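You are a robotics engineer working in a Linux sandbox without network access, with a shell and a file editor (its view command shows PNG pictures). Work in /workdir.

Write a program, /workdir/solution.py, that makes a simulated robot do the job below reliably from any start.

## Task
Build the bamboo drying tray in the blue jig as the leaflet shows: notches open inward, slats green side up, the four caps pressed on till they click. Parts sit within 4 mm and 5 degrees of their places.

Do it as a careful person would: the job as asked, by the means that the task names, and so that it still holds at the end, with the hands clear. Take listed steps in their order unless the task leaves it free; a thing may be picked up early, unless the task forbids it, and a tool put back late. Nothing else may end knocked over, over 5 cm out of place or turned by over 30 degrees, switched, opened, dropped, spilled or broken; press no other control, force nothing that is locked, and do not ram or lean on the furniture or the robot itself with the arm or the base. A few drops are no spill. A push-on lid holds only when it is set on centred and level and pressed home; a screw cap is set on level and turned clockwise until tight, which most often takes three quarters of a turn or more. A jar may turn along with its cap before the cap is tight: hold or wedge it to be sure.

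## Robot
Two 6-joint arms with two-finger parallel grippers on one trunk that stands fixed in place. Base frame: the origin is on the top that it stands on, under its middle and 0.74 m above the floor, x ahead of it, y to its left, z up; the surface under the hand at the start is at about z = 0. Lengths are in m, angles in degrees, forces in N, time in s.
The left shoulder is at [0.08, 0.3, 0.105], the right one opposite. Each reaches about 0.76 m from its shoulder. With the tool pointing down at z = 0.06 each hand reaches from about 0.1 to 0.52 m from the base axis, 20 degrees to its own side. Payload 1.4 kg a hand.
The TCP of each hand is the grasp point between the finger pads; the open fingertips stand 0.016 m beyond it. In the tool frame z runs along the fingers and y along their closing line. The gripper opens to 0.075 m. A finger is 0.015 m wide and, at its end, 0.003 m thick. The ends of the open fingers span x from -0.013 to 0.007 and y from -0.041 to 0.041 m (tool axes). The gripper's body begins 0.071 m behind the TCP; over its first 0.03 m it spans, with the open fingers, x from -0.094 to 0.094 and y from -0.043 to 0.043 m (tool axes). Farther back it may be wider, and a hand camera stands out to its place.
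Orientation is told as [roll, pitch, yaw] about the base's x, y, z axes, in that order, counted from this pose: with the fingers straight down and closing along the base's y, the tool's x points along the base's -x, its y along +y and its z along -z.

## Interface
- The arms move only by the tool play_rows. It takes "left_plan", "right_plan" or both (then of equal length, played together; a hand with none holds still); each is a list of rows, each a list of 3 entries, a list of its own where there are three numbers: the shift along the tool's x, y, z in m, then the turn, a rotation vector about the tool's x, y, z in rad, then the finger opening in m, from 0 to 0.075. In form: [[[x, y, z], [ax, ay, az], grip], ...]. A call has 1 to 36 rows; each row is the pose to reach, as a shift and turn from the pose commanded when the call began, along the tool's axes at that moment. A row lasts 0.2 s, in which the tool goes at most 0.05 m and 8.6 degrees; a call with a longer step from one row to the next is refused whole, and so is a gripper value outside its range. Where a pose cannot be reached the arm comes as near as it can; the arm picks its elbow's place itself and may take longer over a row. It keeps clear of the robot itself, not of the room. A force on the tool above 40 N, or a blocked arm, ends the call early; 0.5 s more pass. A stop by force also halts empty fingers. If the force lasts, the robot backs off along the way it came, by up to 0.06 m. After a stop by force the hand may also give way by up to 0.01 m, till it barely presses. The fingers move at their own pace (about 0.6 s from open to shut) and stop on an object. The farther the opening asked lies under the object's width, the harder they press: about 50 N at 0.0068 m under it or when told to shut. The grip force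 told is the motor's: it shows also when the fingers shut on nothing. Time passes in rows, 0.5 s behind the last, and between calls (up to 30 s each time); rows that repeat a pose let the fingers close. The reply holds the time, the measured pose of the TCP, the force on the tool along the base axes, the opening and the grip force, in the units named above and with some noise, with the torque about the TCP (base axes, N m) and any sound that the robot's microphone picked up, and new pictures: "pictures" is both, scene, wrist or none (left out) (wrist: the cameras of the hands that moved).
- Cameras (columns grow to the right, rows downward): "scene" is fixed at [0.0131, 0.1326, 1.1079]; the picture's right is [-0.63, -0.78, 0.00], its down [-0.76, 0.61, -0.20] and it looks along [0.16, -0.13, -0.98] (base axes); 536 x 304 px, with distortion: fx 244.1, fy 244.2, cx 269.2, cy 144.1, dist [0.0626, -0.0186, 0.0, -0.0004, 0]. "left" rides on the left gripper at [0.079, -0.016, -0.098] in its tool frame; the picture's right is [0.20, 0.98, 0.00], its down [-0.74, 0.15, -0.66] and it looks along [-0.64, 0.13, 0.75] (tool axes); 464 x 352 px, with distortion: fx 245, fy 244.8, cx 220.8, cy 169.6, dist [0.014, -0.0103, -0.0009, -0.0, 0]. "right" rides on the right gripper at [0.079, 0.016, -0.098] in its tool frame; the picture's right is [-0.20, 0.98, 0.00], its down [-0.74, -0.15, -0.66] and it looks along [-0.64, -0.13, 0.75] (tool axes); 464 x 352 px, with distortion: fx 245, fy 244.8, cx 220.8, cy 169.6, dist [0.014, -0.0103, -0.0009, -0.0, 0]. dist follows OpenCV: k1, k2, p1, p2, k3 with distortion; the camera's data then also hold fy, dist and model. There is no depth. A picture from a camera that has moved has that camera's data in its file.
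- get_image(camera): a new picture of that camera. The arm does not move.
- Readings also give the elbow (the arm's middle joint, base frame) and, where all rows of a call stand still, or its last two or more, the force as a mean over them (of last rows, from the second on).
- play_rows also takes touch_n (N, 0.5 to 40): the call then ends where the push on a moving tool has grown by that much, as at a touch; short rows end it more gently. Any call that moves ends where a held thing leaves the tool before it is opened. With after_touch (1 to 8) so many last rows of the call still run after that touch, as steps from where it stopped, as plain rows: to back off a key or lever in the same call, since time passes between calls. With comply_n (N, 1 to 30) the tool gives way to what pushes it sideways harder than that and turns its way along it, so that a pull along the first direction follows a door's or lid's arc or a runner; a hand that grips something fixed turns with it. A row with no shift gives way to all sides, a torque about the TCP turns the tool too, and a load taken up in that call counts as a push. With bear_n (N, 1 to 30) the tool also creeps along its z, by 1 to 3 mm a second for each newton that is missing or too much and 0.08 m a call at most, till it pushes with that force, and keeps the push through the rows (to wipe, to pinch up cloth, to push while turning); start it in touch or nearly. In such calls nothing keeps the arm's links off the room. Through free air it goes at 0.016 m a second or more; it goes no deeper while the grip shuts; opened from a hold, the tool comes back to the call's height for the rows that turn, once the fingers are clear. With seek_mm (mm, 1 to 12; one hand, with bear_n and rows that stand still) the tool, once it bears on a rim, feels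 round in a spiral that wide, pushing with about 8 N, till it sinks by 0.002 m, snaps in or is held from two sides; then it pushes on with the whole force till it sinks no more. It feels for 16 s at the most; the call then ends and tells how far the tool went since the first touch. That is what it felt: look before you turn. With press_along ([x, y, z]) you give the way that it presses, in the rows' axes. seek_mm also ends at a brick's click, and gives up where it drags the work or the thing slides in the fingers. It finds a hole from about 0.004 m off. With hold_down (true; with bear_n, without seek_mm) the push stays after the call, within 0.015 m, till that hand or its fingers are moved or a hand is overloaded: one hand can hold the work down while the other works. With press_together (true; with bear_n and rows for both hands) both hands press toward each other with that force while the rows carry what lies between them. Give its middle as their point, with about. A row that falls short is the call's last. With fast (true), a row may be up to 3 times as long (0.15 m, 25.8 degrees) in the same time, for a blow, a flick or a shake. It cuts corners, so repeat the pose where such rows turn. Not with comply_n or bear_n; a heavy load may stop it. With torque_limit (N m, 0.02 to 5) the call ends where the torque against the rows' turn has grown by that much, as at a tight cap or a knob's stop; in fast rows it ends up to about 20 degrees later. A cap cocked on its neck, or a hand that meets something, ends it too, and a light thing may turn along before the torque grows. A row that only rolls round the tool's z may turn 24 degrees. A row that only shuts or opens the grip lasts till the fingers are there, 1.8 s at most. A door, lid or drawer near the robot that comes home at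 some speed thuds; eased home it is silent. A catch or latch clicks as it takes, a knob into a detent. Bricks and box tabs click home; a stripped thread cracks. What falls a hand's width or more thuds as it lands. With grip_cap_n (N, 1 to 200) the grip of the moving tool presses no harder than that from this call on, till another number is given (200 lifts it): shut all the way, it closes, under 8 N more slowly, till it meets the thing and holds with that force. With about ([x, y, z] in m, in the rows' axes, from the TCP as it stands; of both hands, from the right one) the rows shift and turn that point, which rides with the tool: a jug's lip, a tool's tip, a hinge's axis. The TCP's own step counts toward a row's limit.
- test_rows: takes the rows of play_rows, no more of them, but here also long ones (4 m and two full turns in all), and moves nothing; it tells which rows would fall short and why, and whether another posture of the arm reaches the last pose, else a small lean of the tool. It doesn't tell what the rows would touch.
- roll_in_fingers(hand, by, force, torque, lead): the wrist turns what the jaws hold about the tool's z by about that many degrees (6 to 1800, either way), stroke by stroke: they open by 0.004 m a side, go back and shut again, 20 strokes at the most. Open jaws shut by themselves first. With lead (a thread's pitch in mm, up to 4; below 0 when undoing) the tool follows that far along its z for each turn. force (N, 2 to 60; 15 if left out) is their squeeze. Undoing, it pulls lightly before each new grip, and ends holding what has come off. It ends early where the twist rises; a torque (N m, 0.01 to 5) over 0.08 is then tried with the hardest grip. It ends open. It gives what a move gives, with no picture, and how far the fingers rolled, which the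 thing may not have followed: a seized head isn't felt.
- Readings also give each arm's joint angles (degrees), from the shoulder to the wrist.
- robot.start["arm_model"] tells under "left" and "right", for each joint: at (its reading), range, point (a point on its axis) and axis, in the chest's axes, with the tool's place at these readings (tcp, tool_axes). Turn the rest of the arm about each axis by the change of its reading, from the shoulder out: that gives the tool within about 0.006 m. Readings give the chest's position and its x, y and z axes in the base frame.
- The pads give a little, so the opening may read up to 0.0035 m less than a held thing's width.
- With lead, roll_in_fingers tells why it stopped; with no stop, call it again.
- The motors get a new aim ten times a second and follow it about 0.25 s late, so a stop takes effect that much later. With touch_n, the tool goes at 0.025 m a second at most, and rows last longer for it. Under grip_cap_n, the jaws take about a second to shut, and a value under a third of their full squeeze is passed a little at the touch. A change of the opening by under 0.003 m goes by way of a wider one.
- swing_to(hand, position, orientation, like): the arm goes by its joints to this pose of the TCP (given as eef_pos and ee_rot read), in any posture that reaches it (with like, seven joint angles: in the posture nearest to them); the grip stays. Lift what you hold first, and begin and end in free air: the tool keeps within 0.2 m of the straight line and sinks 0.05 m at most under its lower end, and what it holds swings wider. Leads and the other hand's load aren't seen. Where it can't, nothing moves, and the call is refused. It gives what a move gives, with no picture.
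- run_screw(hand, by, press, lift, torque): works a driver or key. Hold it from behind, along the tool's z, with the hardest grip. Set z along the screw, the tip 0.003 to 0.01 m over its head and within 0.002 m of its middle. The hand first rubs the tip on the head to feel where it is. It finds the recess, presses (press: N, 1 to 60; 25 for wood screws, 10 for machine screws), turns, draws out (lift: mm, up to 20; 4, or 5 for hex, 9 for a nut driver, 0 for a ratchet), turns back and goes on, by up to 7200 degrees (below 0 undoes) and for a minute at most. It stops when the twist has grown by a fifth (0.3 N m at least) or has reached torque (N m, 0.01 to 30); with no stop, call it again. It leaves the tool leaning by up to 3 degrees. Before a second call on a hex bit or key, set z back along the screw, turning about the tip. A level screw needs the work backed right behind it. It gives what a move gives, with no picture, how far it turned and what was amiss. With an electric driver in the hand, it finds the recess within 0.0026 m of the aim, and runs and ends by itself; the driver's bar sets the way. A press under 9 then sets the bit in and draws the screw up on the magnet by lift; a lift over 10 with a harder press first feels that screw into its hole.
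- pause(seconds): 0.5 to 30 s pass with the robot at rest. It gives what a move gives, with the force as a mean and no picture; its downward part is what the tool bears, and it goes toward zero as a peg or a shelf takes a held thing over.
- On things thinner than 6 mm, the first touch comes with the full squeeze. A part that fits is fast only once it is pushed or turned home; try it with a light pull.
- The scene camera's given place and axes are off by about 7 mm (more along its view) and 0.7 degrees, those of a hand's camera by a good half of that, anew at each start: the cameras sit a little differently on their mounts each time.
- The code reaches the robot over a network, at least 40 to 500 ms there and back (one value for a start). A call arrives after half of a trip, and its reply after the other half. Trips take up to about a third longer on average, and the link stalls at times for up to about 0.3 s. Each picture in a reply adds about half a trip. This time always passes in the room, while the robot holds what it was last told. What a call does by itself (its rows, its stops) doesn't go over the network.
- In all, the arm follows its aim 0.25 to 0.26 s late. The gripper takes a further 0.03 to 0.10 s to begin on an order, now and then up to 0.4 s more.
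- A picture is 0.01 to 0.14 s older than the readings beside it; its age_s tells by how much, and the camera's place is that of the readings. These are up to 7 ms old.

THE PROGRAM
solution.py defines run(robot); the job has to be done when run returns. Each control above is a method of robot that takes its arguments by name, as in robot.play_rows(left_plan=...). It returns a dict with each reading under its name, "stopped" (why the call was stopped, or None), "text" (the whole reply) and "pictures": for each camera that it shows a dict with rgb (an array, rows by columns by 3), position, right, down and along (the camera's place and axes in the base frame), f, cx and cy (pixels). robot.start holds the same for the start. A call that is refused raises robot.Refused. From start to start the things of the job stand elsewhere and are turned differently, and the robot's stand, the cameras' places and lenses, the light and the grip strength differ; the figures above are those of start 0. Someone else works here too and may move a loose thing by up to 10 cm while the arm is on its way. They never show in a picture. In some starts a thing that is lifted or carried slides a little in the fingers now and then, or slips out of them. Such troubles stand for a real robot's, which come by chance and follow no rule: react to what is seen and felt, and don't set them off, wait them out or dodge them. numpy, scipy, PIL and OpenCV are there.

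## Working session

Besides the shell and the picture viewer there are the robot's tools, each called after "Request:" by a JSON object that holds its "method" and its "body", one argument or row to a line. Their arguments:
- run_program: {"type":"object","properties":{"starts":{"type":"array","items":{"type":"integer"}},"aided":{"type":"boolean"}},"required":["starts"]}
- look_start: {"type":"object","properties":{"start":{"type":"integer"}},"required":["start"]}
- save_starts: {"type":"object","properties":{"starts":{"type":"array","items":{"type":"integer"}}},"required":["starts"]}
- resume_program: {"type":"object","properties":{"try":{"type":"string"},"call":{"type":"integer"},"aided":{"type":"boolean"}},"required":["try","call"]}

Start 0 reads:
time_s: 0.0
left_eef_pos: [0.3938, 0.2961, 0.1256]
left_ee_rot: [-0.3, 1.7, 0.0]
left_wrist_force: [0.2, -0.1, 0.0]
left_moment: [0.01, 0.02, 0.02]
left_gripper_width: 0.075
left_grasp_force: 0.0
left_joint angles: [0.4, 25.5, 0.0, 73.4, 82.8, 89.7, 0.5]
left_elbow: [0.1938, 0.2965, 0.3423]
right_eef_pos: [0.399, -0.296, 0.1274]
right_ee_rot: [0.4, 1.1, 0.0]
right_wrist_force: [0.4, 0.0, 0.3]
right_moment: [0.0, 0.02, -0.02]
right_gripper_width: 0.0749
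right_grasp_force: 0.1
right_joint angles: [0.4, 26.2, 0.0, 71.9, 83.0, 89.6, 0.5]
right_elbow: [0.1976, -0.3018, 0.3404]
chest position: [-0.0, -0.0, 0.1048]
chest axes: [[1.0, 0.0, 0.0], [0.0, 1.0, 0.0], [0.0, 0.0, 1.0]]
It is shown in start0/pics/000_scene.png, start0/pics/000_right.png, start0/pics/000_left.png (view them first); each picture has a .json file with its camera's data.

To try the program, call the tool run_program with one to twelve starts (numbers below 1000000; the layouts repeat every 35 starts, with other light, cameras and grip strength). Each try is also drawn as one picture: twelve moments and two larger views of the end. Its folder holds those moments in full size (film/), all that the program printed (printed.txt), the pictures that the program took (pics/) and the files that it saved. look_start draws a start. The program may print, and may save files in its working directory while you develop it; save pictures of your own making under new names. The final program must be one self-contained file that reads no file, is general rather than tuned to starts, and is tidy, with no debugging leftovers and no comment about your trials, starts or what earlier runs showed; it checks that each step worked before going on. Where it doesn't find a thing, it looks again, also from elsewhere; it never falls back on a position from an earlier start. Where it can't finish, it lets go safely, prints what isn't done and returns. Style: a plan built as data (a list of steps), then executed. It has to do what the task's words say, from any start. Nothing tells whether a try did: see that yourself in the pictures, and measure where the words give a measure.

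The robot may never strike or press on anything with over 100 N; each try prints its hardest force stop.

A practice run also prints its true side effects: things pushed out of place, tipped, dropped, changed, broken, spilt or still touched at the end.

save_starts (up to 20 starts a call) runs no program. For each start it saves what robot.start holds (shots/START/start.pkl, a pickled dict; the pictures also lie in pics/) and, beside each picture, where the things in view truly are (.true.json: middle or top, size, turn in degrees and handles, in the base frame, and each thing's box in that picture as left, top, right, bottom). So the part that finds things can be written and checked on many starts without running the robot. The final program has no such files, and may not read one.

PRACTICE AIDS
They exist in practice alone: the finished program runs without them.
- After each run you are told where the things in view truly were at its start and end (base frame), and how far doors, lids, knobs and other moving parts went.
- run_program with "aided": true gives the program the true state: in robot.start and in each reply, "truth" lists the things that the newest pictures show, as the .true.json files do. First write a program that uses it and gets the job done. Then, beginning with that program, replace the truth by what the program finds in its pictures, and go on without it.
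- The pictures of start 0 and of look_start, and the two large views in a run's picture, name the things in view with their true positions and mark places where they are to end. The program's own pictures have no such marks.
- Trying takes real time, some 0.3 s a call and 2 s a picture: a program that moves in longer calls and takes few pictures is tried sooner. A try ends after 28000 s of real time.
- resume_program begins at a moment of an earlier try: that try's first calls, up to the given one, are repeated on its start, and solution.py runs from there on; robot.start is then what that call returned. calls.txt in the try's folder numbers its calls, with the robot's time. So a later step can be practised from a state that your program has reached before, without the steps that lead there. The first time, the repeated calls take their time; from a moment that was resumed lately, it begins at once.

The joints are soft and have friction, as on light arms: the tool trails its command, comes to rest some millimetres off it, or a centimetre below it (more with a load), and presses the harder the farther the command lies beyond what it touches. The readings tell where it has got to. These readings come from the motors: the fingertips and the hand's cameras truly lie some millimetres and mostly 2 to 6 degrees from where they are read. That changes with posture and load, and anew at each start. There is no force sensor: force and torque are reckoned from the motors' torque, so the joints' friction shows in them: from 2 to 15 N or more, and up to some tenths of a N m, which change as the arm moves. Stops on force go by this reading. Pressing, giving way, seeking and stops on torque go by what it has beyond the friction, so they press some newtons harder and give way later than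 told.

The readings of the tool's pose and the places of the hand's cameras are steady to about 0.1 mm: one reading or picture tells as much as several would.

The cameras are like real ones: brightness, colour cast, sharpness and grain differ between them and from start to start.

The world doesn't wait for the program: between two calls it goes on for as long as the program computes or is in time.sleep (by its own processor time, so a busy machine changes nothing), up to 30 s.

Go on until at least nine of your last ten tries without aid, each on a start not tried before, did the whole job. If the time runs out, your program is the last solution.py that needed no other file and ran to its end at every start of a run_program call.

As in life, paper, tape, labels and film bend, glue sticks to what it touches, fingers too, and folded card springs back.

```bash
cd /workdir; ls -laR . | head -50; nproc; free -g; python3 -c "import cv2, scipy, numpy; print(cv2.__version__, scipy.__version__, numpy.__version__)"; cat start0/pics/*.json
```

```text
.:
total 16
drwxr-xr-x  4 agent agent 4096 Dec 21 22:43 .
drwxr-xr-x 22 root  root  4096 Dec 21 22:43 ..
drwxr-xr-x  2 agent agent 4096 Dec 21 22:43 pics
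drwxr-xr-x  3 agent agent 4096 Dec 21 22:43 start0

./pics:
total 8
drwxr-xr-x 2 agent agent 4096 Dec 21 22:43 .
drwxr-xr-x 4 agent agent 4096 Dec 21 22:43 ..

./start0:
total 12
drwxr-xr-x 3 agent agent 4096 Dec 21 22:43 .
drwxr-xr-x 4 agent agent 4096 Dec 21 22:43 ..
drwxr-xr-x 2 agent agent 4096 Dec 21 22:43 pics

./start0/pics:
total 716
drwxr-xr-x 2 agent agent   4096 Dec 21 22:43 .
drwxr-xr-x 3 agent agent   4096 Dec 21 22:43 ..
-rw-r--r-- 1 agent agent    274 Jan  1  1970 000_left.json
-rw-r--r-- 1 agent agent 223824 Jan  1  1970 000_left.png
-rw-r--r-- 1 agent agent    274 Jan  1  1970 000_right.json
-rw-r--r-- 1 agent agent 216070 Jan  1  1970 000_right.png
-rw-r--r-- 1 agent agent    275 Jan  1  1970 000_scene.json
-rw-r--r-- 1 agent agent 267037 Jan  1  1970 000_scene.png
2
               total        used        free      shared  buff/cache   available
Mem:               3           0           3           0           0           3
Swap:              0           0           0
4.12.0 1.16.1 2.3.5
{"position": [0.3183, 0.2803, 0.2258], "right": [-0.2038, 0.979, -0.0003], "down": [0.7575, 0.1579, 0.6334], "along": [0.6202, 0.1288, -0.7738], "f": 245.0, "cx": 220.8, "cy": 169.6, "fy": 244.8, "dist": [0.014, -0.0103, -0.0009, -0.0, 0], "model": "radial", "age_s": 0.032}{"position": [0.323, -0.2804, 0.2258], "right": [0.2035, 0.979, 0.0017], "down": [0.7509, -0.1572, 0.6416], "along": [0.6284, -0.1293, -0.7671], "f": 245.0, "cx": 220.8, "cy": 169.6, "fy": 244.8, "dist": [0.014, -0.0103, -0.0009, -0.0, 0], "model": "radial", "age_s": 0.024}{"position": [0.0131, 0.1326, 1.1079], "right": [-0.6273, -0.7788, 0.0], "down": [-0.7626, 0.6142, -0.2027], "along": [0.1579, -0.1271, -0.9792], "f": 244.1, "cx": 269.2, "cy": 144.1, "fy": 244.2, "dist": [0.0626, -0.0186, 0.0, -0.0004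, 0], "model": "radial", "age_s": 0.035}
```

View /workdir/start0/pics/000_scene.png

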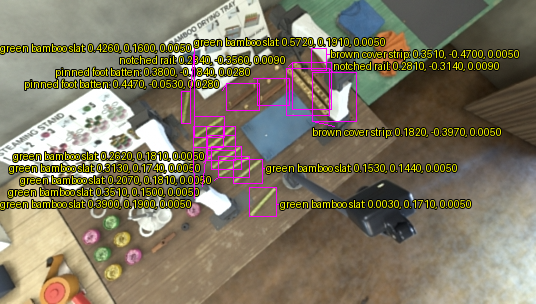

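View /workdir/start0/pics/000_right.png

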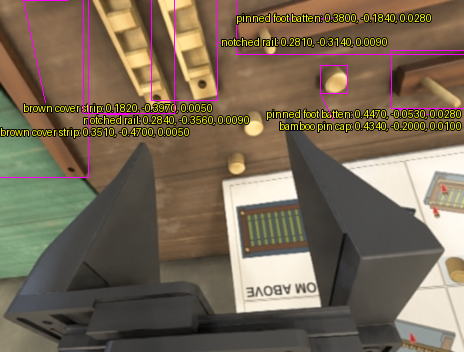

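View /workdir/start0/pics/000_left.png

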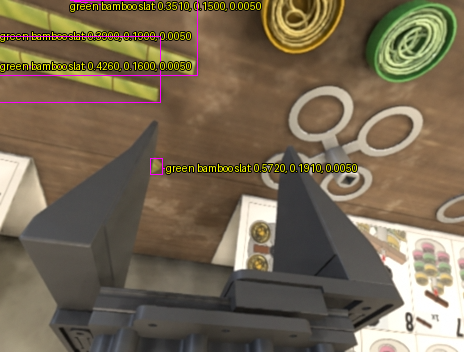

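Request:
{"method": "save_starts", "body": {
  "starts": [0,1,2,3,4,5,6,7,8,9,10,11,12,13,14,15,16,17,18,19]
}}

```text
shots/0: start.pkl, pics/000_scene.true.json, pics/000_right.true.json, pics/000_left.true.json
shots/1: start.pkl, pics/000_scene.true.json, pics/000_right.true.json, pics/000_left.true.json
shots/2: start.pkl, pics/000_scene.true.json, pics/000_right.true.json, pics/000_left.true.json
shots/3: start.pkl, pics/000_scene.true.json, pics/000_right.true.json, pics/000_left.true.json
shots/4: start.pkl, pics/000_scene.true.json, pics/000_right.true.json, pics/000_left.true.json
shots/5: start.pkl, pics/000_scene.true.json, pics/000_right.true.json, pics/000_left.true.json
shots/6: start.pkl, pics/000_scene.true.json, pics/000_right.true.json, pics/000_left.true.json
shots/7: start.pkl, pics/000_scene.true.json, pics/000_right.true.json, pics/000_left.true.json
shots/8: start.pkl, pics/000_scene.true.json, pics/000_right.true.json, pics/000_left.true.json
shots/9: start.pkl, pics/000_scene.true.json, pics/000_right.true.json, pics/000_left.true.json
shots/10: start.pkl, pics/000_scene.true.json, pics/000_right.true.json, pics/000_left.true.json
shots/11: start.pkl, pics/000_scene.true.json, pics/000_right.true.json, pics/000_left.true.json
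shots/12: start.pkl, pics/000_scene.true.json, pics/000_right.true.json, pics/000_left.true.json
shots/13: start.pkl, pics/000_scene.true.json, pics/000_right.true.json, pics/000_left.true.json
shots/14: start.pkl, pics/000_scene.true.json, pics/000_right.true.json, pics/000_left.true.json
shots/15: start.pkl, pics/000_scene.true.json, pics/000_right.true.json, pics/000_left.true.json
shots/16: start.pkl, pics/000_scene.true.json, pics/000_right.true.json, pics/000_left.true.json
shots/17: start.pkl, pics/000_scene.true.json, pics/000_right.true.json, pics/000_left.true.json
shots/18: start.pkl, pics/000_scene.true.json, pics/000_right.true.json, pics/000_left.true.json
shots/19: start.pkl, pics/000_scene.true.json, pics/000_right.true.json, pics/000_left.true.json
```

Request:
{"method": "look_start", "body": {
  "start": 1
}}

```text
time_s: 0.0
left_eef_pos: [0.3973, 0.2958, 0.1063]
left_ee_rot: [-0.4, 0.8, 0.0]
left_wrist_force: [1.7, -0.3, 0.3]
left_moment: [-0.03, 0.06, 0.01]
left_gripper_width: 0.0749
left_grasp_force: 0.0
left_joint angles: [0.5, 25.2, 0.0, 78.1, 77.5, 89.6, 0.5]
left_elbow: [0.1926, 0.2992, 0.3416]
right_eef_pos: [0.397, -0.2958, 0.1209]
right_ee_rot: [0.2, 1.7, -0.1]
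right_wrist_force: [0.1, 1.1, -0.7]
right_moment: [0.03, 0.0, -0.03]
right_gripper_width: 0.0751
right_grasp_force: 0.1
right_joint angles: [0.5, 26.1, 0.0, 73.6, 81.9, 89.7, 0.6]
right_elbow: [0.1938, -0.2988, 0.3398]
chest position: [0.0, -0.0002, 0.105]
chest axes: [[1.0, 0.0, 0.0], [0.0, 1.0, 0.0], [0.0, 0.0, 1.0]]
pictures: runs/002_start1/pics/000_scene.png, runs/002_start1/pics/000_right.png, runs/002_start1/pics/000_left.png
```

```bash
cd /workdir; ls shots/0/pics; cat shots/0/pics/000_scene.true.json; echo; python3 -c "
import pickle
d=pickle.load(open('shots/0/start.pkl','rb'))
for k,v in d.items():
    if k=='pictures':
        for c,p in v.items(): print(c,{a:(b if a!='rgb' else b.shape) for a,b in p.items()})
    else: print(k,repr(v))
"
```

```text
000_left.json
000_left.png
000_left.true.json
000_right.json
000_right.png
000_right.true.json
000_scene.json
000_scene.png
000_scene.true.json
{"time_s": 0.0, "things": [{"name": "pinned foot batten", "centre": [0.38, -0.184, 0.028], "size": [0.024, 0.18, 0.055], "yaw": 1.0, "tilt": 0, "foot_top_z": [0.0, 0.055], "box": [257, 78, 289, 105]}, {"name": "notched rail", "centre": [0.281, -0.314, 0.009], "size": [0.29, 0.022, 0.018], "yaw": 1.0, "tilt": 0, "foot_top_z": [0.0, 0.018], "box": [286, 68, 329, 115]}, {"name": "brown cover strip", "centre": [0.182, -0.397, 0.005], "size": [0.29, 0.022, 0.009], "yaw": -1.0, "tilt": 0, "foot_top_z": [0.0, 0.009], "box": [312, 72, 356, 121]}, {"name": "pinned foot batten", "centre": [0.447, -0.053, 0.028], "size": [0.024, 0.18, 0.055], "yaw": -178.0, "tilt": 0, "foot_top_z": [0.0, 0.055], "box": [226, 83, 259, 110]}, {"name": "notched rail", "centre": [0.284, -0.356, 0.009], "size": [0.29, 0.022, 0.018], "yaw": 0.0, "tilt": 0, "foot_top_z": [0.0, 0.018], "box": [292, 62, 331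, 109]}, {"name": "brown cover strip", "centre": [0.351, -0.47, 0.005], "size": [0.29, 0.022, 0.009], "yaw": -10.0, "tilt": 0, "foot_top_z": [0.0, 0.009], "box": [311, 48, 326, 70]}, {"name": "green bamboo slat", "centre": [0.153, 0.144, 0.005], "size": [0.013, 0.156, 0.01], "yaw": 1.0, "tilt": 0, "foot_top_z": [0.0, 0.01], "box": [233, 159, 262, 183]}, {"name": "green bamboo slat", "centre": [0.207, 0.181, 0.005], "size": [0.013, 0.156, 0.01], "yaw": -6.0, "tilt": 0, "foot_top_z": [0.0, 0.01], "box": [218, 156, 249, 177]}, {"name": "green bamboo slat", "centre": [0.003, 0.171, 0.005], "size": [0.013, 0.156, 0.01], "yaw": 9.0, "tilt": 0, "foot_top_z": [0.0, 0.01], "box": [249, 187, 276, 216]}, {"name": "green bamboo slat", "centre": [0.262, 0.181, 0.005], "size": [0.013, 0.156, 0.01], "yaw": -1.0, "tilt": 0, "foot_top_z": [0.0, 0.01], "box": [211, 146, 241, 169]}, {"name": "green bamboo slat", "centre": [0.313, 0.174, 0.005], "size": [0.013, 0.156, 0.01], "yaw": 4.0, "tilt": 0, "foot_top_z": [0.0, 0.01], "box": [207, 135, 235, 160]}, {"name": "green bamboo slat", "centre": [0.351, 0.15, 0.005], "size": [0.013, 0.156, 0.01], "yaw": 3.0, "tilt": 0, "foot_top_z": [0.0, 0.01], "box": [206, 126, 235, 150]}, {"name": "green bamboo slat", "centre": [0.39, 0.19, 0.005], "size": [0.013, 0.156, 0.01], "yaw": -3.0, "tilt": 0, "foot_top_z": [0.0, 0.01], "box": [193, 126, 223, 147]}, {"name": "green bamboo slat", "centre": [0.426, 0.16, 0.005], "size": [0.013, 0.156, 0.01], "yaw": -1.0, "tilt": 0, "foot_top_z": [0.0, 0.01], "box": [194, 116, 224, 137]}, {"name": "green bamboo slat", "centre": [0.572, 0.191, 0.005], "size": [0.013, 0.156, 0.01], "yaw": 46.0, "tilt": 0, "foot_top_z": [0.0, 0.01], "box": [181, 91, 190, 123]}, {"name": "bamboo pin cap", "centre": [0.434, -0.2, 0.01], "size":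 [0.018, 0.018, 0.019], "yaw": 79.0, "tilt": 0, "foot_top_z": [0.0, 0.019]}]}
stopped None
text 'time_s: 0.0\nleft_eef_pos: [0.3938, 0.2961, 0.1256]\nleft_ee_rot: [-0.3, 1.7, 0.0]\nleft_wrist_force: [0.2, -0.1, 0.0]\nleft_moment: [0.01, 0.02, 0.02]\nleft_gripper_width: 0.075\nleft_grasp_force: 0.0\nleft_joint angles: [0.4, 25.5, 0.0, 73.4, 82.8, 89.7, 0.5]\nleft_elbow: [0.1938, 0.2965, 0.3423]\nright_eef_pos: [0.399, -0.296, 0.1274]\nright_ee_rot: [0.4, 1.1, 0.0]\nright_wrist_force: [0.4, 0.0, 0.3]\nright_moment: [0.0, 0.02, -0.02]\nright_gripper_width: 0.0749\nright_grasp_force: 0.1\nright_joint angles: [0.4, 26.2, 0.0, 71.9, 83.0, 89.6, 0.5]\nright_elbow: [0.1976, -0.3018, 0.3404]\nchest position: [-0.0, -0.0, 0.1048]\nchest axes: [[1.0, 0.0, 0.0], [0.0, 1.0, 0.0], [0.0, 0.0, 1.0]]'
time_s 0.0
left_eef_pos [0.3938, 0.2961, 0.1256]
left_ee_rot [-0.3, 1.7, 0.0]
left_wrist_force [0.2, -0.1, 0.0]
left_moment [0.01, 0.02, 0.02]
left_gripper_width 0.075
left_grasp_force 0.0
left_joint angles [0.4, 25.5, 0.0, 73.4, 82.8, 89.7, 0.5]
left_elbow [0.1938, 0.2965, 0.3423]
right_eef_pos [0.399, -0.296, 0.1274]
right_ee_rot [0.4, 1.1, 0.0]
right_wrist_force [0.4, 0.0, 0.3]
right_moment [0.0, 0.02, -0.02]
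right_gripper_width 0.0749
right_grasp_force 0.1
right_joint angles [0.4, 26.2, 0.0, 71.9, 83.0, 89.6, 0.5]
right_elbow [0.1976, -0.3018, 0.3404]
chest position [-0.0, -0.0, 0.1048]
chest axes [[1.0, 0.0, 0.0], [0.0, 1.0, 0.0], [0.0, 0.0, 1.0]]
scene {'position': array([0.0131, 0.1326, 1.1079]), 'right': array([-0.6273, -0.7788,  0.    ]), 'down': array([-0.7626,  0.6142, -0.2027]), 'along': array([ 0.1579, -0.1271, -0.9792]), 'f': 244.1, 'cx': 269.2, 'cy': 144.1, 'fy': 244.2, 'dist': array([ 0.0626, -0.0186,  0.    , -0.0004,  0.    ]), 'model': 'radial', 'age_s': 0.035, 'rgb': (304, 536, 3)}
right {'position': array([ 0.323 , -0.2804,  0.2258]), 'right': array([0.2035, 0.979 , 0.0017]), 'down': array([ 0.7509, -0.1572,  0.6416]), 'along': array([ 0.6284, -0.1293, -0.7671]), 'f': 245.0, 'cx': 220.8, 'cy': 169.6, 'fy': 244.8, 'dist': array([ 0.014 , -0.0103, -0.0009, -0.    ,  0.    ]), 'model': 'radial', 'age_s': 0.024, 'rgb': (352, 464, 3)}
left {'position': array([0.3183, 0.2803, 0.2258]), 'right': array([-2.038e-01,  9.790e-01, -3.000e-04]), 'down': array([0.7575, 0.1579, 0.6334]), 'along': array([ 0.6202,  0.1288, -0.7738]), 'f': 245.0, 'cx': 220.8, 'cy': 169.6, 'fy': 244.8, 'dist': array([ 0.014 , -0.0103, -0.0009, -0.    ,  0.    ]), 'model': 'radial', 'age_s': 0.032, 'rgb': (352, 464, 3)}
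arm_model {'left': {'at': [0.45, 25.5, 0.0, 73.43, 82.78, 89.66, 0.48], 'range': [[-148.0, 173.0], [-88.0, 118.0], [0.0, 0.0], [2.0, 175.0], [-88.0, 88.0], [2.0, 178.0], [-118.0, 118.0]], 'point': [[0.06, 0.3, -0.0409], [0.08, 0.2998, 0.0], [0.08, 0.2998, 0.0], [0.1936, 0.2989, 0.2383], [0.445, 0.297, 0.2596], [0.4822, 0.2967, 0.1844], [0.4417, 0.2968, 0.1503]], 'axis': [[0.0, 0.0, -1.0], [0.0078, 1.0, 0.0], [0.0, 0.0, 0.0], [0.0078, 1.0, 0.0], [0.0078, 1.0, 0.0], [0.9995, -0.0078, -0.0299], [0.03, 0.0056, 0.9995]], 'slides': [False, False, False, False, False, False, False], 'tcp': [0.3938, 0.2961, 0.0207], 'tool_axes': [[-0.9996, -0.0005, 0.03], [-0.0007, 1.0, -0.0056], [-0.03, -0.0056, -0.9995]]}, 'right': {'at': [0.43, 26.21, 0.0, 71.92, 82.97, 89.6, 0.47], 'range': [[-148.0, 173.0], [-88.0, 118.0], [0.0, 0.0], [2.0, 175.0], [-88.0, 88.0], [2.0, 178.0], [-118.0, 118.0]], 'point': [[0.06, -0.3, -0.0409], [0.08, -0.2998, 0.0], [0.08, -0.2998, 0.0], [0.1966, -0.299, 0.2369], [0.4476, -0.2971, 0.2616], [0.4857, -0.2968, 0.1869], [0.4455, -0.2969, 0.1523]], 'axis': [[0.0, 0.0, 1.0], [-0.0075, 1.0, 0.0], [0.0, 0.0, 0.0], [-0.0075, 1.0, 0.0], [-0.0075, 1.0, 0.0], [-0.9998, -0.0075, 0.0193], [-0.0193, 0.0068, -0.9998]], 'slides': [False, False, False, False, False, False, False], 'tcp': [0.399, -0.2959, 0.0222], 'tool_axes': [[-0.9998, 0.0007, 0.0193], [0.0008, 1.0, 0.0068], [-0.0193, 0.0068, -0.9998]]}}
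```

```bash
cd /workdir; mkdir -p tmp; python3 -c "
import cv2
im=cv2.imread('shots/0/pics/000_scene.png')
cv2.imwrite('tmp/a.png',cv2.resize(im,None,fx=3,fy=3,interpolation=cv2.INTER_CUBIC))
"
```

```text
(no output)
```

View /workdir/tmp/a.png

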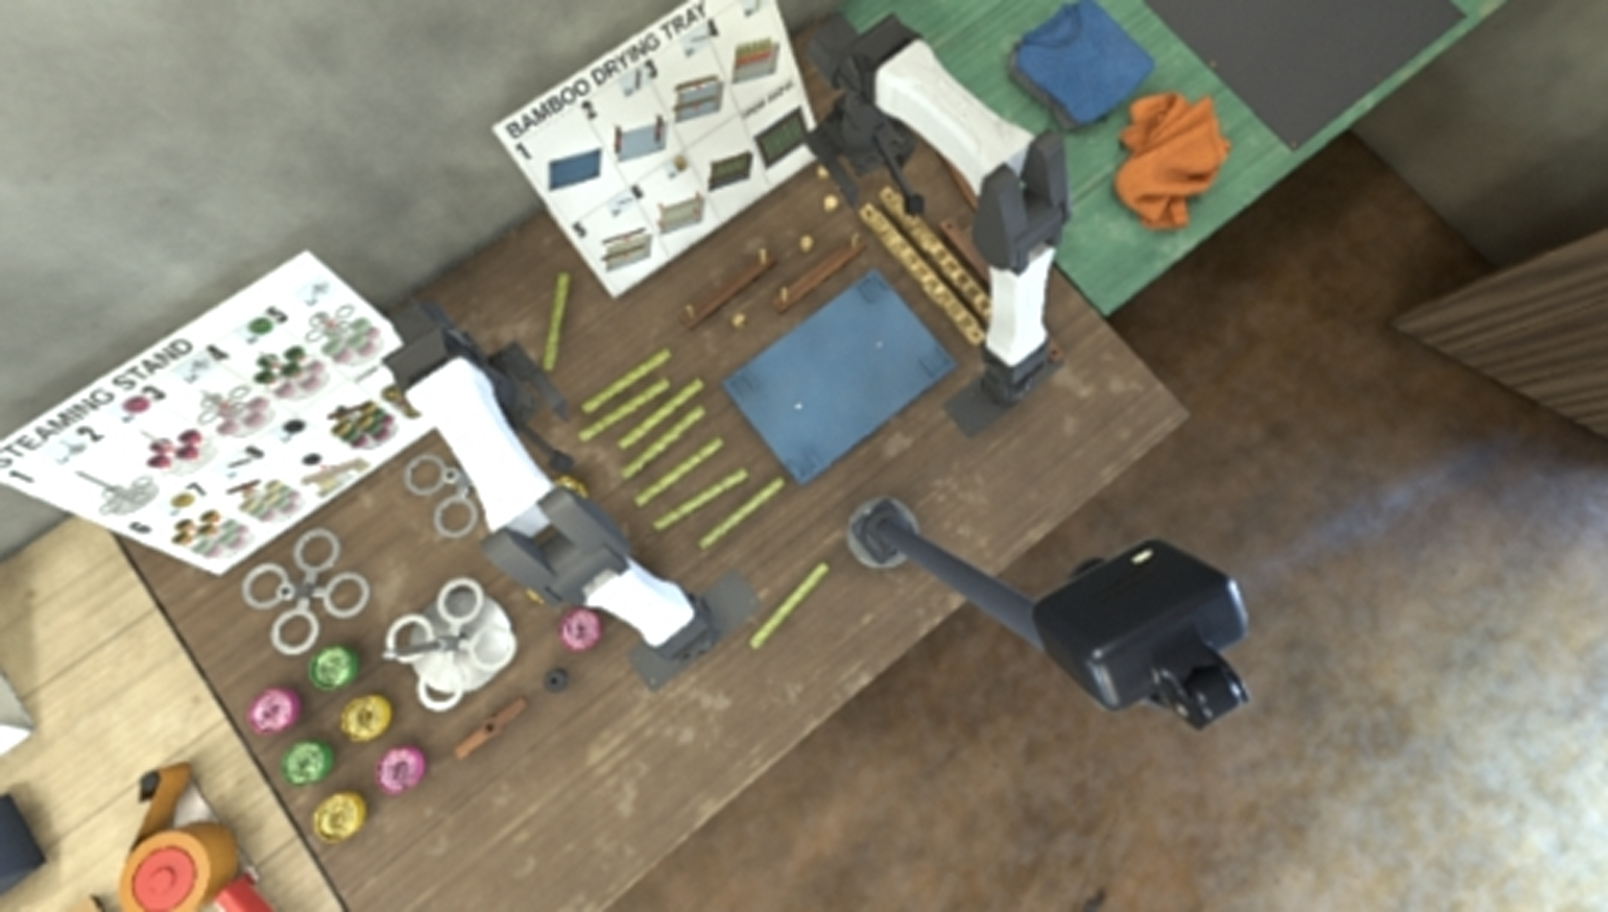

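```bash
cd /workdir; python3 -c "
import cv2, numpy as np
for k in range(0,20,6):
  ims=[cv2.resize(cv2.imread(f'shots/{i}/pics/000_scene.png'),None,fx=1.6,fy=1.6,interpolation=cv2.INTER_CUBIC) for i in range(k,min(k+6,20))]
  print([i.shape for i in ims])
  while len(ims)<6: ims.append(ims[0]*0)
  cv2.imwrite(f'tmp/m{k}.png',np.vstack([np.hstack(ims[j:j+2]) for j in (0,2,4)]))
"
```

```text
[(486, 858, 3), (486, 858, 3), (486, 858, 3), (486, 858, 3), (486, 858, 3), (486, 858, 3)]
[(486, 858, 3), (486, 858, 3), (486, 858, 3), (486, 858, 3), (486, 858, 3), (486, 858, 3)]
[(486, 858, 3), (486, 858, 3), (486, 858, 3), (486, 858, 3), (486, 858, 3), (486, 858, 3)]
[(486, 858, 3), (486, 858, 3)]
```

View /workdir/tmp/m0.png

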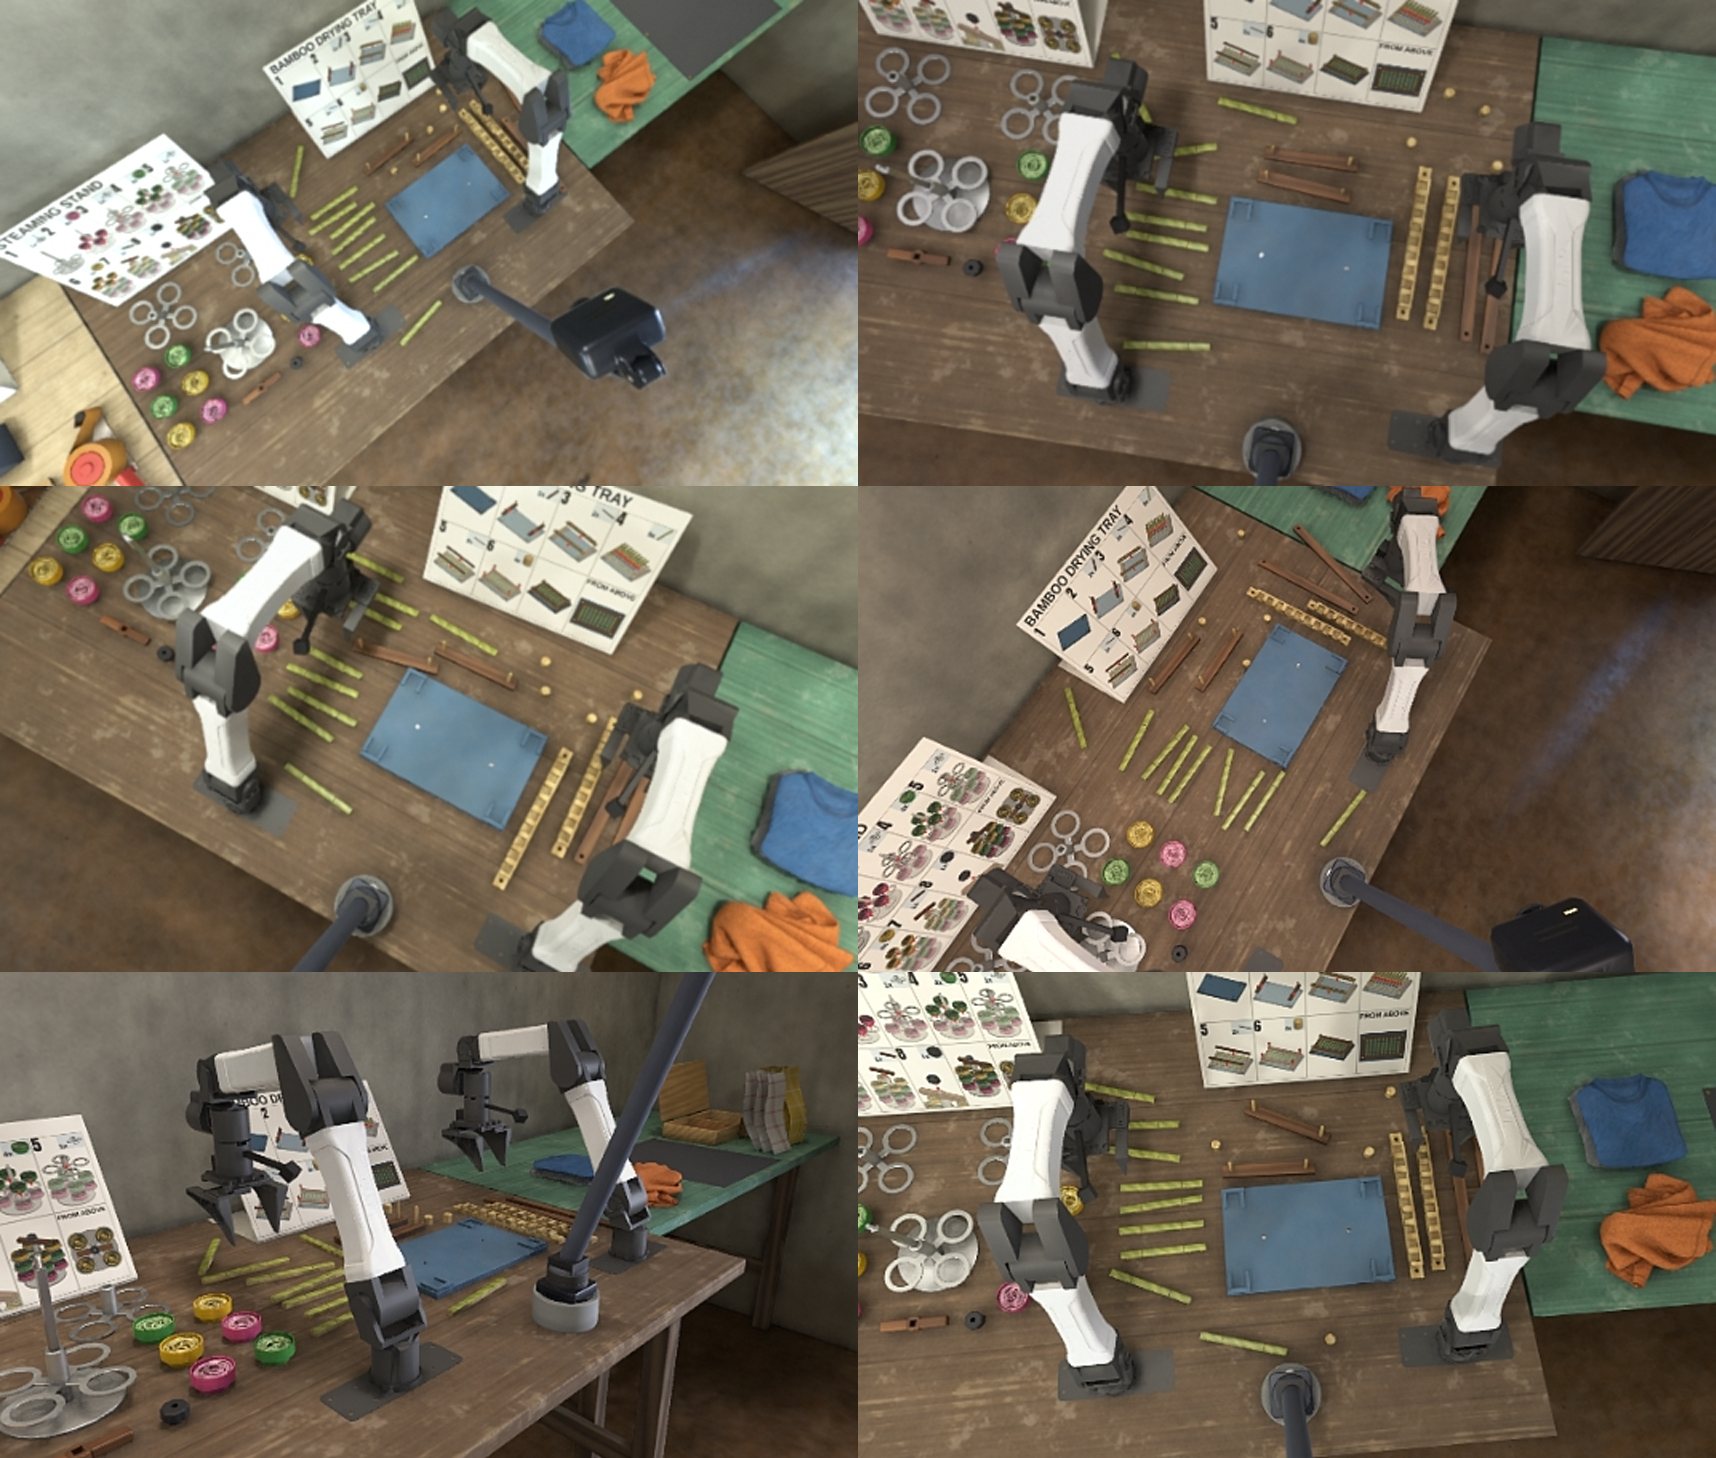

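Request:
{"method": "save_starts", "body": {
  "starts": [20,21,22,23,24,25,26,27,28,29,30,31,32,33,34]
}}

```text
shots/20: start.pkl, pics/000_scene.true.json, pics/000_right.true.json, pics/000_left.true.json
shots/21: start.pkl, pics/000_scene.true.json, pics/000_right.true.json, pics/000_left.true.json
shots/22: start.pkl, pics/000_scene.true.json, pics/000_right.true.json, pics/000_left.true.json
shots/23: start.pkl, pics/000_scene.true.json, pics/000_right.true.json, pics/000_left.true.json
shots/24: start.pkl, pics/000_scene.true.json, pics/000_right.true.json, pics/000_left.true.json
shots/25: start.pkl, pics/000_scene.true.json, pics/000_right.true.json, pics/000_left.true.json
shots/26: start.pkl, pics/000_scene.true.json, pics/000_right.true.json, pics/000_left.true.json
shots/27: start.pkl, pics/000_scene.true.json, pics/000_right.true.json, pics/000_left.true.json
shots/28: start.pkl, pics/000_scene.true.json, pics/000_right.true.json, pics/000_left.true.json
shots/29: start.pkl, pics/000_scene.true.json, pics/000_right.true.json, pics/000_left.true.json
shots/30: start.pkl, pics/000_scene.true.json, pics/000_right.true.json, pics/000_left.true.json
shots/31: start.pkl, pics/000_scene.true.json, pics/000_right.true.json, pics/000_left.true.json
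shots/32: start.pkl, pics/000_scene.true.json, pics/000_right.true.json, pics/000_left.true.json
shots/33: start.pkl, pics/000_scene.true.json, pics/000_right.true.json, pics/000_left.true.json
shots/34: start.pkl, pics/000_scene.true.json, pics/000_right.true.json, pics/000_left.true.json
```

```bash
cd /workdir; python3 -c "
import cv2, numpy as np
for k in range(6,35,12):
  ims=[cv2.imread(f'shots/{i}/pics/000_scene.png') for i in range(k,min(k+12,35))]
  for j,im in enumerate(ims): cv2.putText(im,str(k+j),(5,20),0,0.7,(0,255,255),2)
  while len(ims)<12: ims.append(ims[0]*0)
  cv2.imwrite(f'tmp/m{k}.png',np.vstack([np.hstack(ims[j:j+3]) for j in (0,3,6,9)]))
import pickle
for i in range(35):
  d=pickle.load(open(f'shots/{i}/start.pkl','rb'))
  p=d['pictures']
  print(i, p['scene']['position'], p['scene']['along'], p['scene']['f'], p['left']['f'],p['right']['f'],p['left']['cx'],p['left']['cy'], d['arm_model']['left']['point'][0], d['arm_model']['right']['point'][0], d['left_eef_pos'], d['chest position'])
"
```

```text
0 [0.0131 0.1326 1.1079] [ 0.1579 -0.1271 -0.9792] 244.1 245.0 245.0 220.8 169.6 [0.06, 0.3, -0.0409] [0.06, -0.3, -0.0409] [0.3938, 0.2961, 0.1256] [-0.0, -0.0, 0.1048]
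1 [ 0.2215 -0.011   1.0827] [ 0.1529  0.0236 -0.988 ] 360.6 245.0 245.0 220.8 169.6 [0.06, 0.3, -0.0409] [0.06, -0.3, -0.0409] [0.3973, 0.2958, 0.1063] [0.0, -0.0002, 0.105]
2 [ 0.0926 -0.0802  1.0632] [ 0.2332  0.1247 -0.9644] 351.3 245.0 245.0 220.8 169.6 [0.06, 0.3, -0.0409] [0.06, -0.3, -0.0409] [0.3968, 0.2956, 0.1156] [0.0002, 0.0, 0.1051]
3 [0.134  0.0319 1.1742] [ 0.1387 -0.2377 -0.9614] 317.6 245.0 245.0 220.8 169.6 [0.06, 0.3, -0.0409] [0.06, -0.3, -0.0409] [0.3964, 0.2956, 0.1151] [0.0001, 0.0001, 0.105]
4 [-0.5121  0.8154  0.4905] [ 0.6699 -0.6779 -0.3028] 421.6 245.0 245.0 220.8 169.6 [0.06, 0.3, -0.0409] [0.06, -0.3, -0.0409] [0.3962, 0.2962, 0.1158] [0.0002, 0.0001, 0.105]
5 [0.0149 0.0103 1.0815] [ 0.3039 -0.0266 -0.9523] 370.8 245.0 245.0 220.8 169.6 [0.06, 0.3, -0.0409] [0.06, -0.3, -0.0409] [0.3972, 0.296, 0.1167] [-0.0002, 0.0001, 0.1049]
6 [0.1005 0.1011 1.1368] [ 0.1692 -0.0073 -0.9855] 249.6 245.0 245.0 220.8 169.6 [0.06, 0.3, -0.0409] [0.06, -0.3, -0.0409] [0.3979, 0.2954, 0.1084] [0.0001, 0.0, 0.105]
7 [ 0.1963 -0.1174  1.0995] [ 0.1708  0.0327 -0.9848] 380.9 245.0 245.0 220.8 169.6 [0.06, 0.3, -0.0409] [0.06, -0.3, -0.0409] [0.3966, 0.2957, 0.1151] [-0.0, 0.0001, 0.1051]
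8 [ 0.1569 -0.1603  1.1076] [ 0.2131  0.0314 -0.9765] 363.4 245.0 245.0 220.8 169.6 [0.06, 0.3, -0.0409] [0.06, -0.3, -0.0409] [0.3973, 0.2953, 0.1158] [0.0, 0.0001, 0.1048]
9 [0.068  0.2373 1.1544] [ 0.1738 -0.2141 -0.9612] 323.3 245.0 245.0 220.8 169.6 [0.06, 0.3, -0.0409] [0.06, -0.3, -0.0409] [0.3981, 0.2958, 0.1168] [0.0001, -0.0, 0.105]
10 [0.1542 0.1995 1.1195] [ 0.1336 -0.3527 -0.9262] 372.8 245.0 245.0 220.8 169.6 [0.06, 0.3, -0.0409] [0.06, -0.3, -0.0409] [0.3965, 0.2959, 0.1155] [0.0001, 0.0001, 0.1051]
11 [ 0.1035 -0.0529  1.1293] [ 0.2676 -0.1043 -0.9579] 350.0 245.0 245.0 220.8 169.6 [0.06, 0.3, -0.0409] [0.06, -0.3, -0.0409] [0.3961, 0.2962, 0.1152] [0.0001, -0.0, 0.1051]
12 [ 0.0261 -0.0561  1.0656] [ 0.3307  0.0997 -0.9384] 371.5 245.0 245.0 220.8 169.6 [0.06, 0.3, -0.0409] [0.06, -0.3, -0.0409] [0.3968, 0.2962, 0.1149] [0.0, -0.0001, 0.1049]
13 [ 0.0728 -0.0184  1.0464] [ 0.3063  0.0688 -0.9494] 392.7 245.0 245.0 220.8 169.6 [0.06, 0.3, -0.0409] [0.06, -0.3, -0.0409] [0.3968, 0.2953, 0.1117] [-0.0, -0.0, 0.1052]
14 [0.0863 0.1999 1.1252] [ 0.1776 -0.2016 -0.9632] 295.3 245.0 245.0 220.8 169.6 [0.06, 0.3, -0.0409] [0.06, -0.3, -0.0409] [0.3973, 0.2957, 0.1142] [0.0001, -0.0001, 0.1051]
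15 [0.0909 0.0164 1.086 ] [ 0.2744  0.0035 -0.9616] 405.8 245.0 245.0 220.8 169.6 [0.06, 0.3, -0.0409] [0.06, -0.3, -0.0409] [0.3967, 0.2955, 0.115] [-0.0, 0.0002, 0.105]
16 [0.1836 0.2807 1.1036] [ 0.1371 -0.2969 -0.945 ] 357.9 245.0 245.0 220.8 169.6 [0.06, 0.3, -0.0409] [0.06, -0.3, -0.0409] [0.3983, 0.2957, 0.115] [0.0, 0.0, 0.1051]
17 [0.095  0.1341 1.0476] [ 0.1777 -0.2023 -0.9631] 290.5 245.0 245.0 220.8 169.6 [0.06, 0.3, -0.0409] [0.06, -0.3, -0.0409] [0.3973, 0.2949, 0.1092] [0.0, -0.0001, 0.105]
18 [0.185  0.1058 1.0733] [ 0.1246 -0.1034 -0.9868] 290.5 245.0 245.0 220.8 169.6 [0.06, 0.3, -0.0409] [0.06, -0.3, -0.0409] [0.3979, 0.2954, 0.1147] [-0.0002, 0.0, 0.1048]
19 [ 0.2089 -0.2819  1.0929] [ 0.137   0.1861 -0.9729] 330.9 245.0 245.0 220.8 169.6 [0.06, 0.3, -0.0409] [0.06, -0.3, -0.0409] [0.396, 0.2959, 0.1146] [0.0001, 0.0, 0.1052]
20 [ 0.1084 -0.5108  1.1192] [ 0.2255  0.2763 -0.9342] 346.1 245.0 245.0 220.8 169.6 [0.06, 0.3, -0.0409] [0.06, -0.3, -0.0409] [0.3968, 0.2956, 0.1153] [0.0, -0.0001, 0.1049]
21 [ 0.0217 -0.1009  1.0925] [ 0.2985  0.1665 -0.9398] 389.9 245.0 245.0 220.8 169.6 [0.06, 0.3, -0.0409] [0.06, -0.3, -0.0409] [0.396, 0.2957, 0.1154] [-0.0001, 0.0, 0.1051]
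22 [ 0.1473 -0.013   1.0505] [ 0.2209  0.055  -0.9738] 363.3 245.0 245.0 220.8 169.6 [0.06, 0.3, -0.0409] [0.06, -0.3, -0.0409] [0.3989, 0.2959, 0.1205] [-0.0003, -0.0001, 0.105]
23 [0.1481 0.0138 1.0861] [ 0.1453 -0.0552 -0.9878] 312.0 245.0 245.0 220.8 169.6 [0.06, 0.3, -0.0409] [0.06, -0.3, -0.0409] [0.396, 0.2963, 0.1153] [-0.0, 0.0, 0.105]
24 [-0.0042 -0.4038  1.3477] [ 0.2748  0.2331 -0.9328] 421.6 245.0 245.0 220.8 169.6 [0.06, 0.3, -0.0409] [0.06, -0.3, -0.0409] [0.3932, 0.2961, 0.1161] [0.0, -0.0001, 0.1051]
25 [ 0.1878 -0.4871  1.1293] [ 0.1515  0.3659 -0.9183] 315.7 245.0 245.0 220.8 169.6 [0.06, 0.3, -0.0409] [0.06, -0.3, -0.0409] [0.3981, 0.2959, 0.1166] [-0.0001, -0.0, 0.1052]
26 [0.105  0.1955 1.1461] [ 0.1273 -0.1773 -0.9759] 326.7 245.0 245.0 220.8 169.6 [0.06, 0.3, -0.0409] [0.06, -0.3, -0.0409] [0.3965, 0.2963, 0.1149] [-0.0001, 0.0001, 0.1051]
27 [0.1628 0.0218 1.0994] [ 0.1921 -0.0076 -0.9814] 371.7 245.0 245.0 220.8 169.6 [0.06, 0.3, -0.0409] [0.06, -0.3, -0.0409] [0.3982, 0.2959, 0.1163] [0.0001, 0.0001, 0.105]
28 [ 0.0745 -0.0014  1.0578] [ 0.292  -0.0117 -0.9563] 385.4 245.0 245.0 220.8 169.6 [0.06, 0.3, -0.0409] [0.06, -0.3, -0.0409] [0.3983, 0.2957, 0.114] [0.0, -0.0, 0.1052]
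29 [-0.0455  0.1801  1.0752] [ 0.2886 -0.1069 -0.9515] 280.7 245.0 245.0 220.8 169.6 [0.06, 0.3, -0.0409] [0.06, -0.3, -0.0409] [0.3968, 0.2956, 0.115] [-0.0001, -0.0001, 0.1051]
30 [-0.0092  0.2492  1.0766] [ 0.2534 -0.2767 -0.9269] 347.0 245.0 245.0 220.8 169.6 [0.06, 0.3, -0.0409] [0.06, -0.3, -0.0409] [0.3959, 0.2959, 0.1128] [-0.0002, 0.0, 0.1052]
31 [ 0.1112 -0.14    1.0952] [ 0.2495  0.015  -0.9683] 406.8 245.0 245.0 220.8 169.6 [0.06, 0.3, -0.0409] [0.06, -0.3, -0.0409] [0.3964, 0.2957, 0.1154] [-0.0001, -0.0001, 0.105]
32 [ 0.1652 -0.0854  1.0811] [ 0.199   0.0191 -0.9798] 378.5 245.0 245.0 220.8 169.6 [0.06, 0.3, -0.0409] [0.06, -0.3, -0.0409] [0.3973, 0.2954, 0.118] [-0.0001, 0.0001, 0.105]
33 [ 0.221  -0.0408  1.0834] [ 0.1158  0.0868 -0.9895] 354.1 245.0 245.0 220.8 169.6 [0.06, 0.3, -0.0409] [0.06, -0.3, -0.0409] [0.3962, 0.2957, 0.1156] [-0.0, -0.0, 0.1048]
34 [ 0.0354 -0.482   1.3491] [ 0.2073  0.2549 -0.9445] 421.6 245.0 245.0 220.8 169.6 [0.06, 0.3, -0.0409] [0.06, -0.3, -0.0409] [0.3957, 0.2959, 0.1152] [0.0001, -0.0, 0.1048]
```

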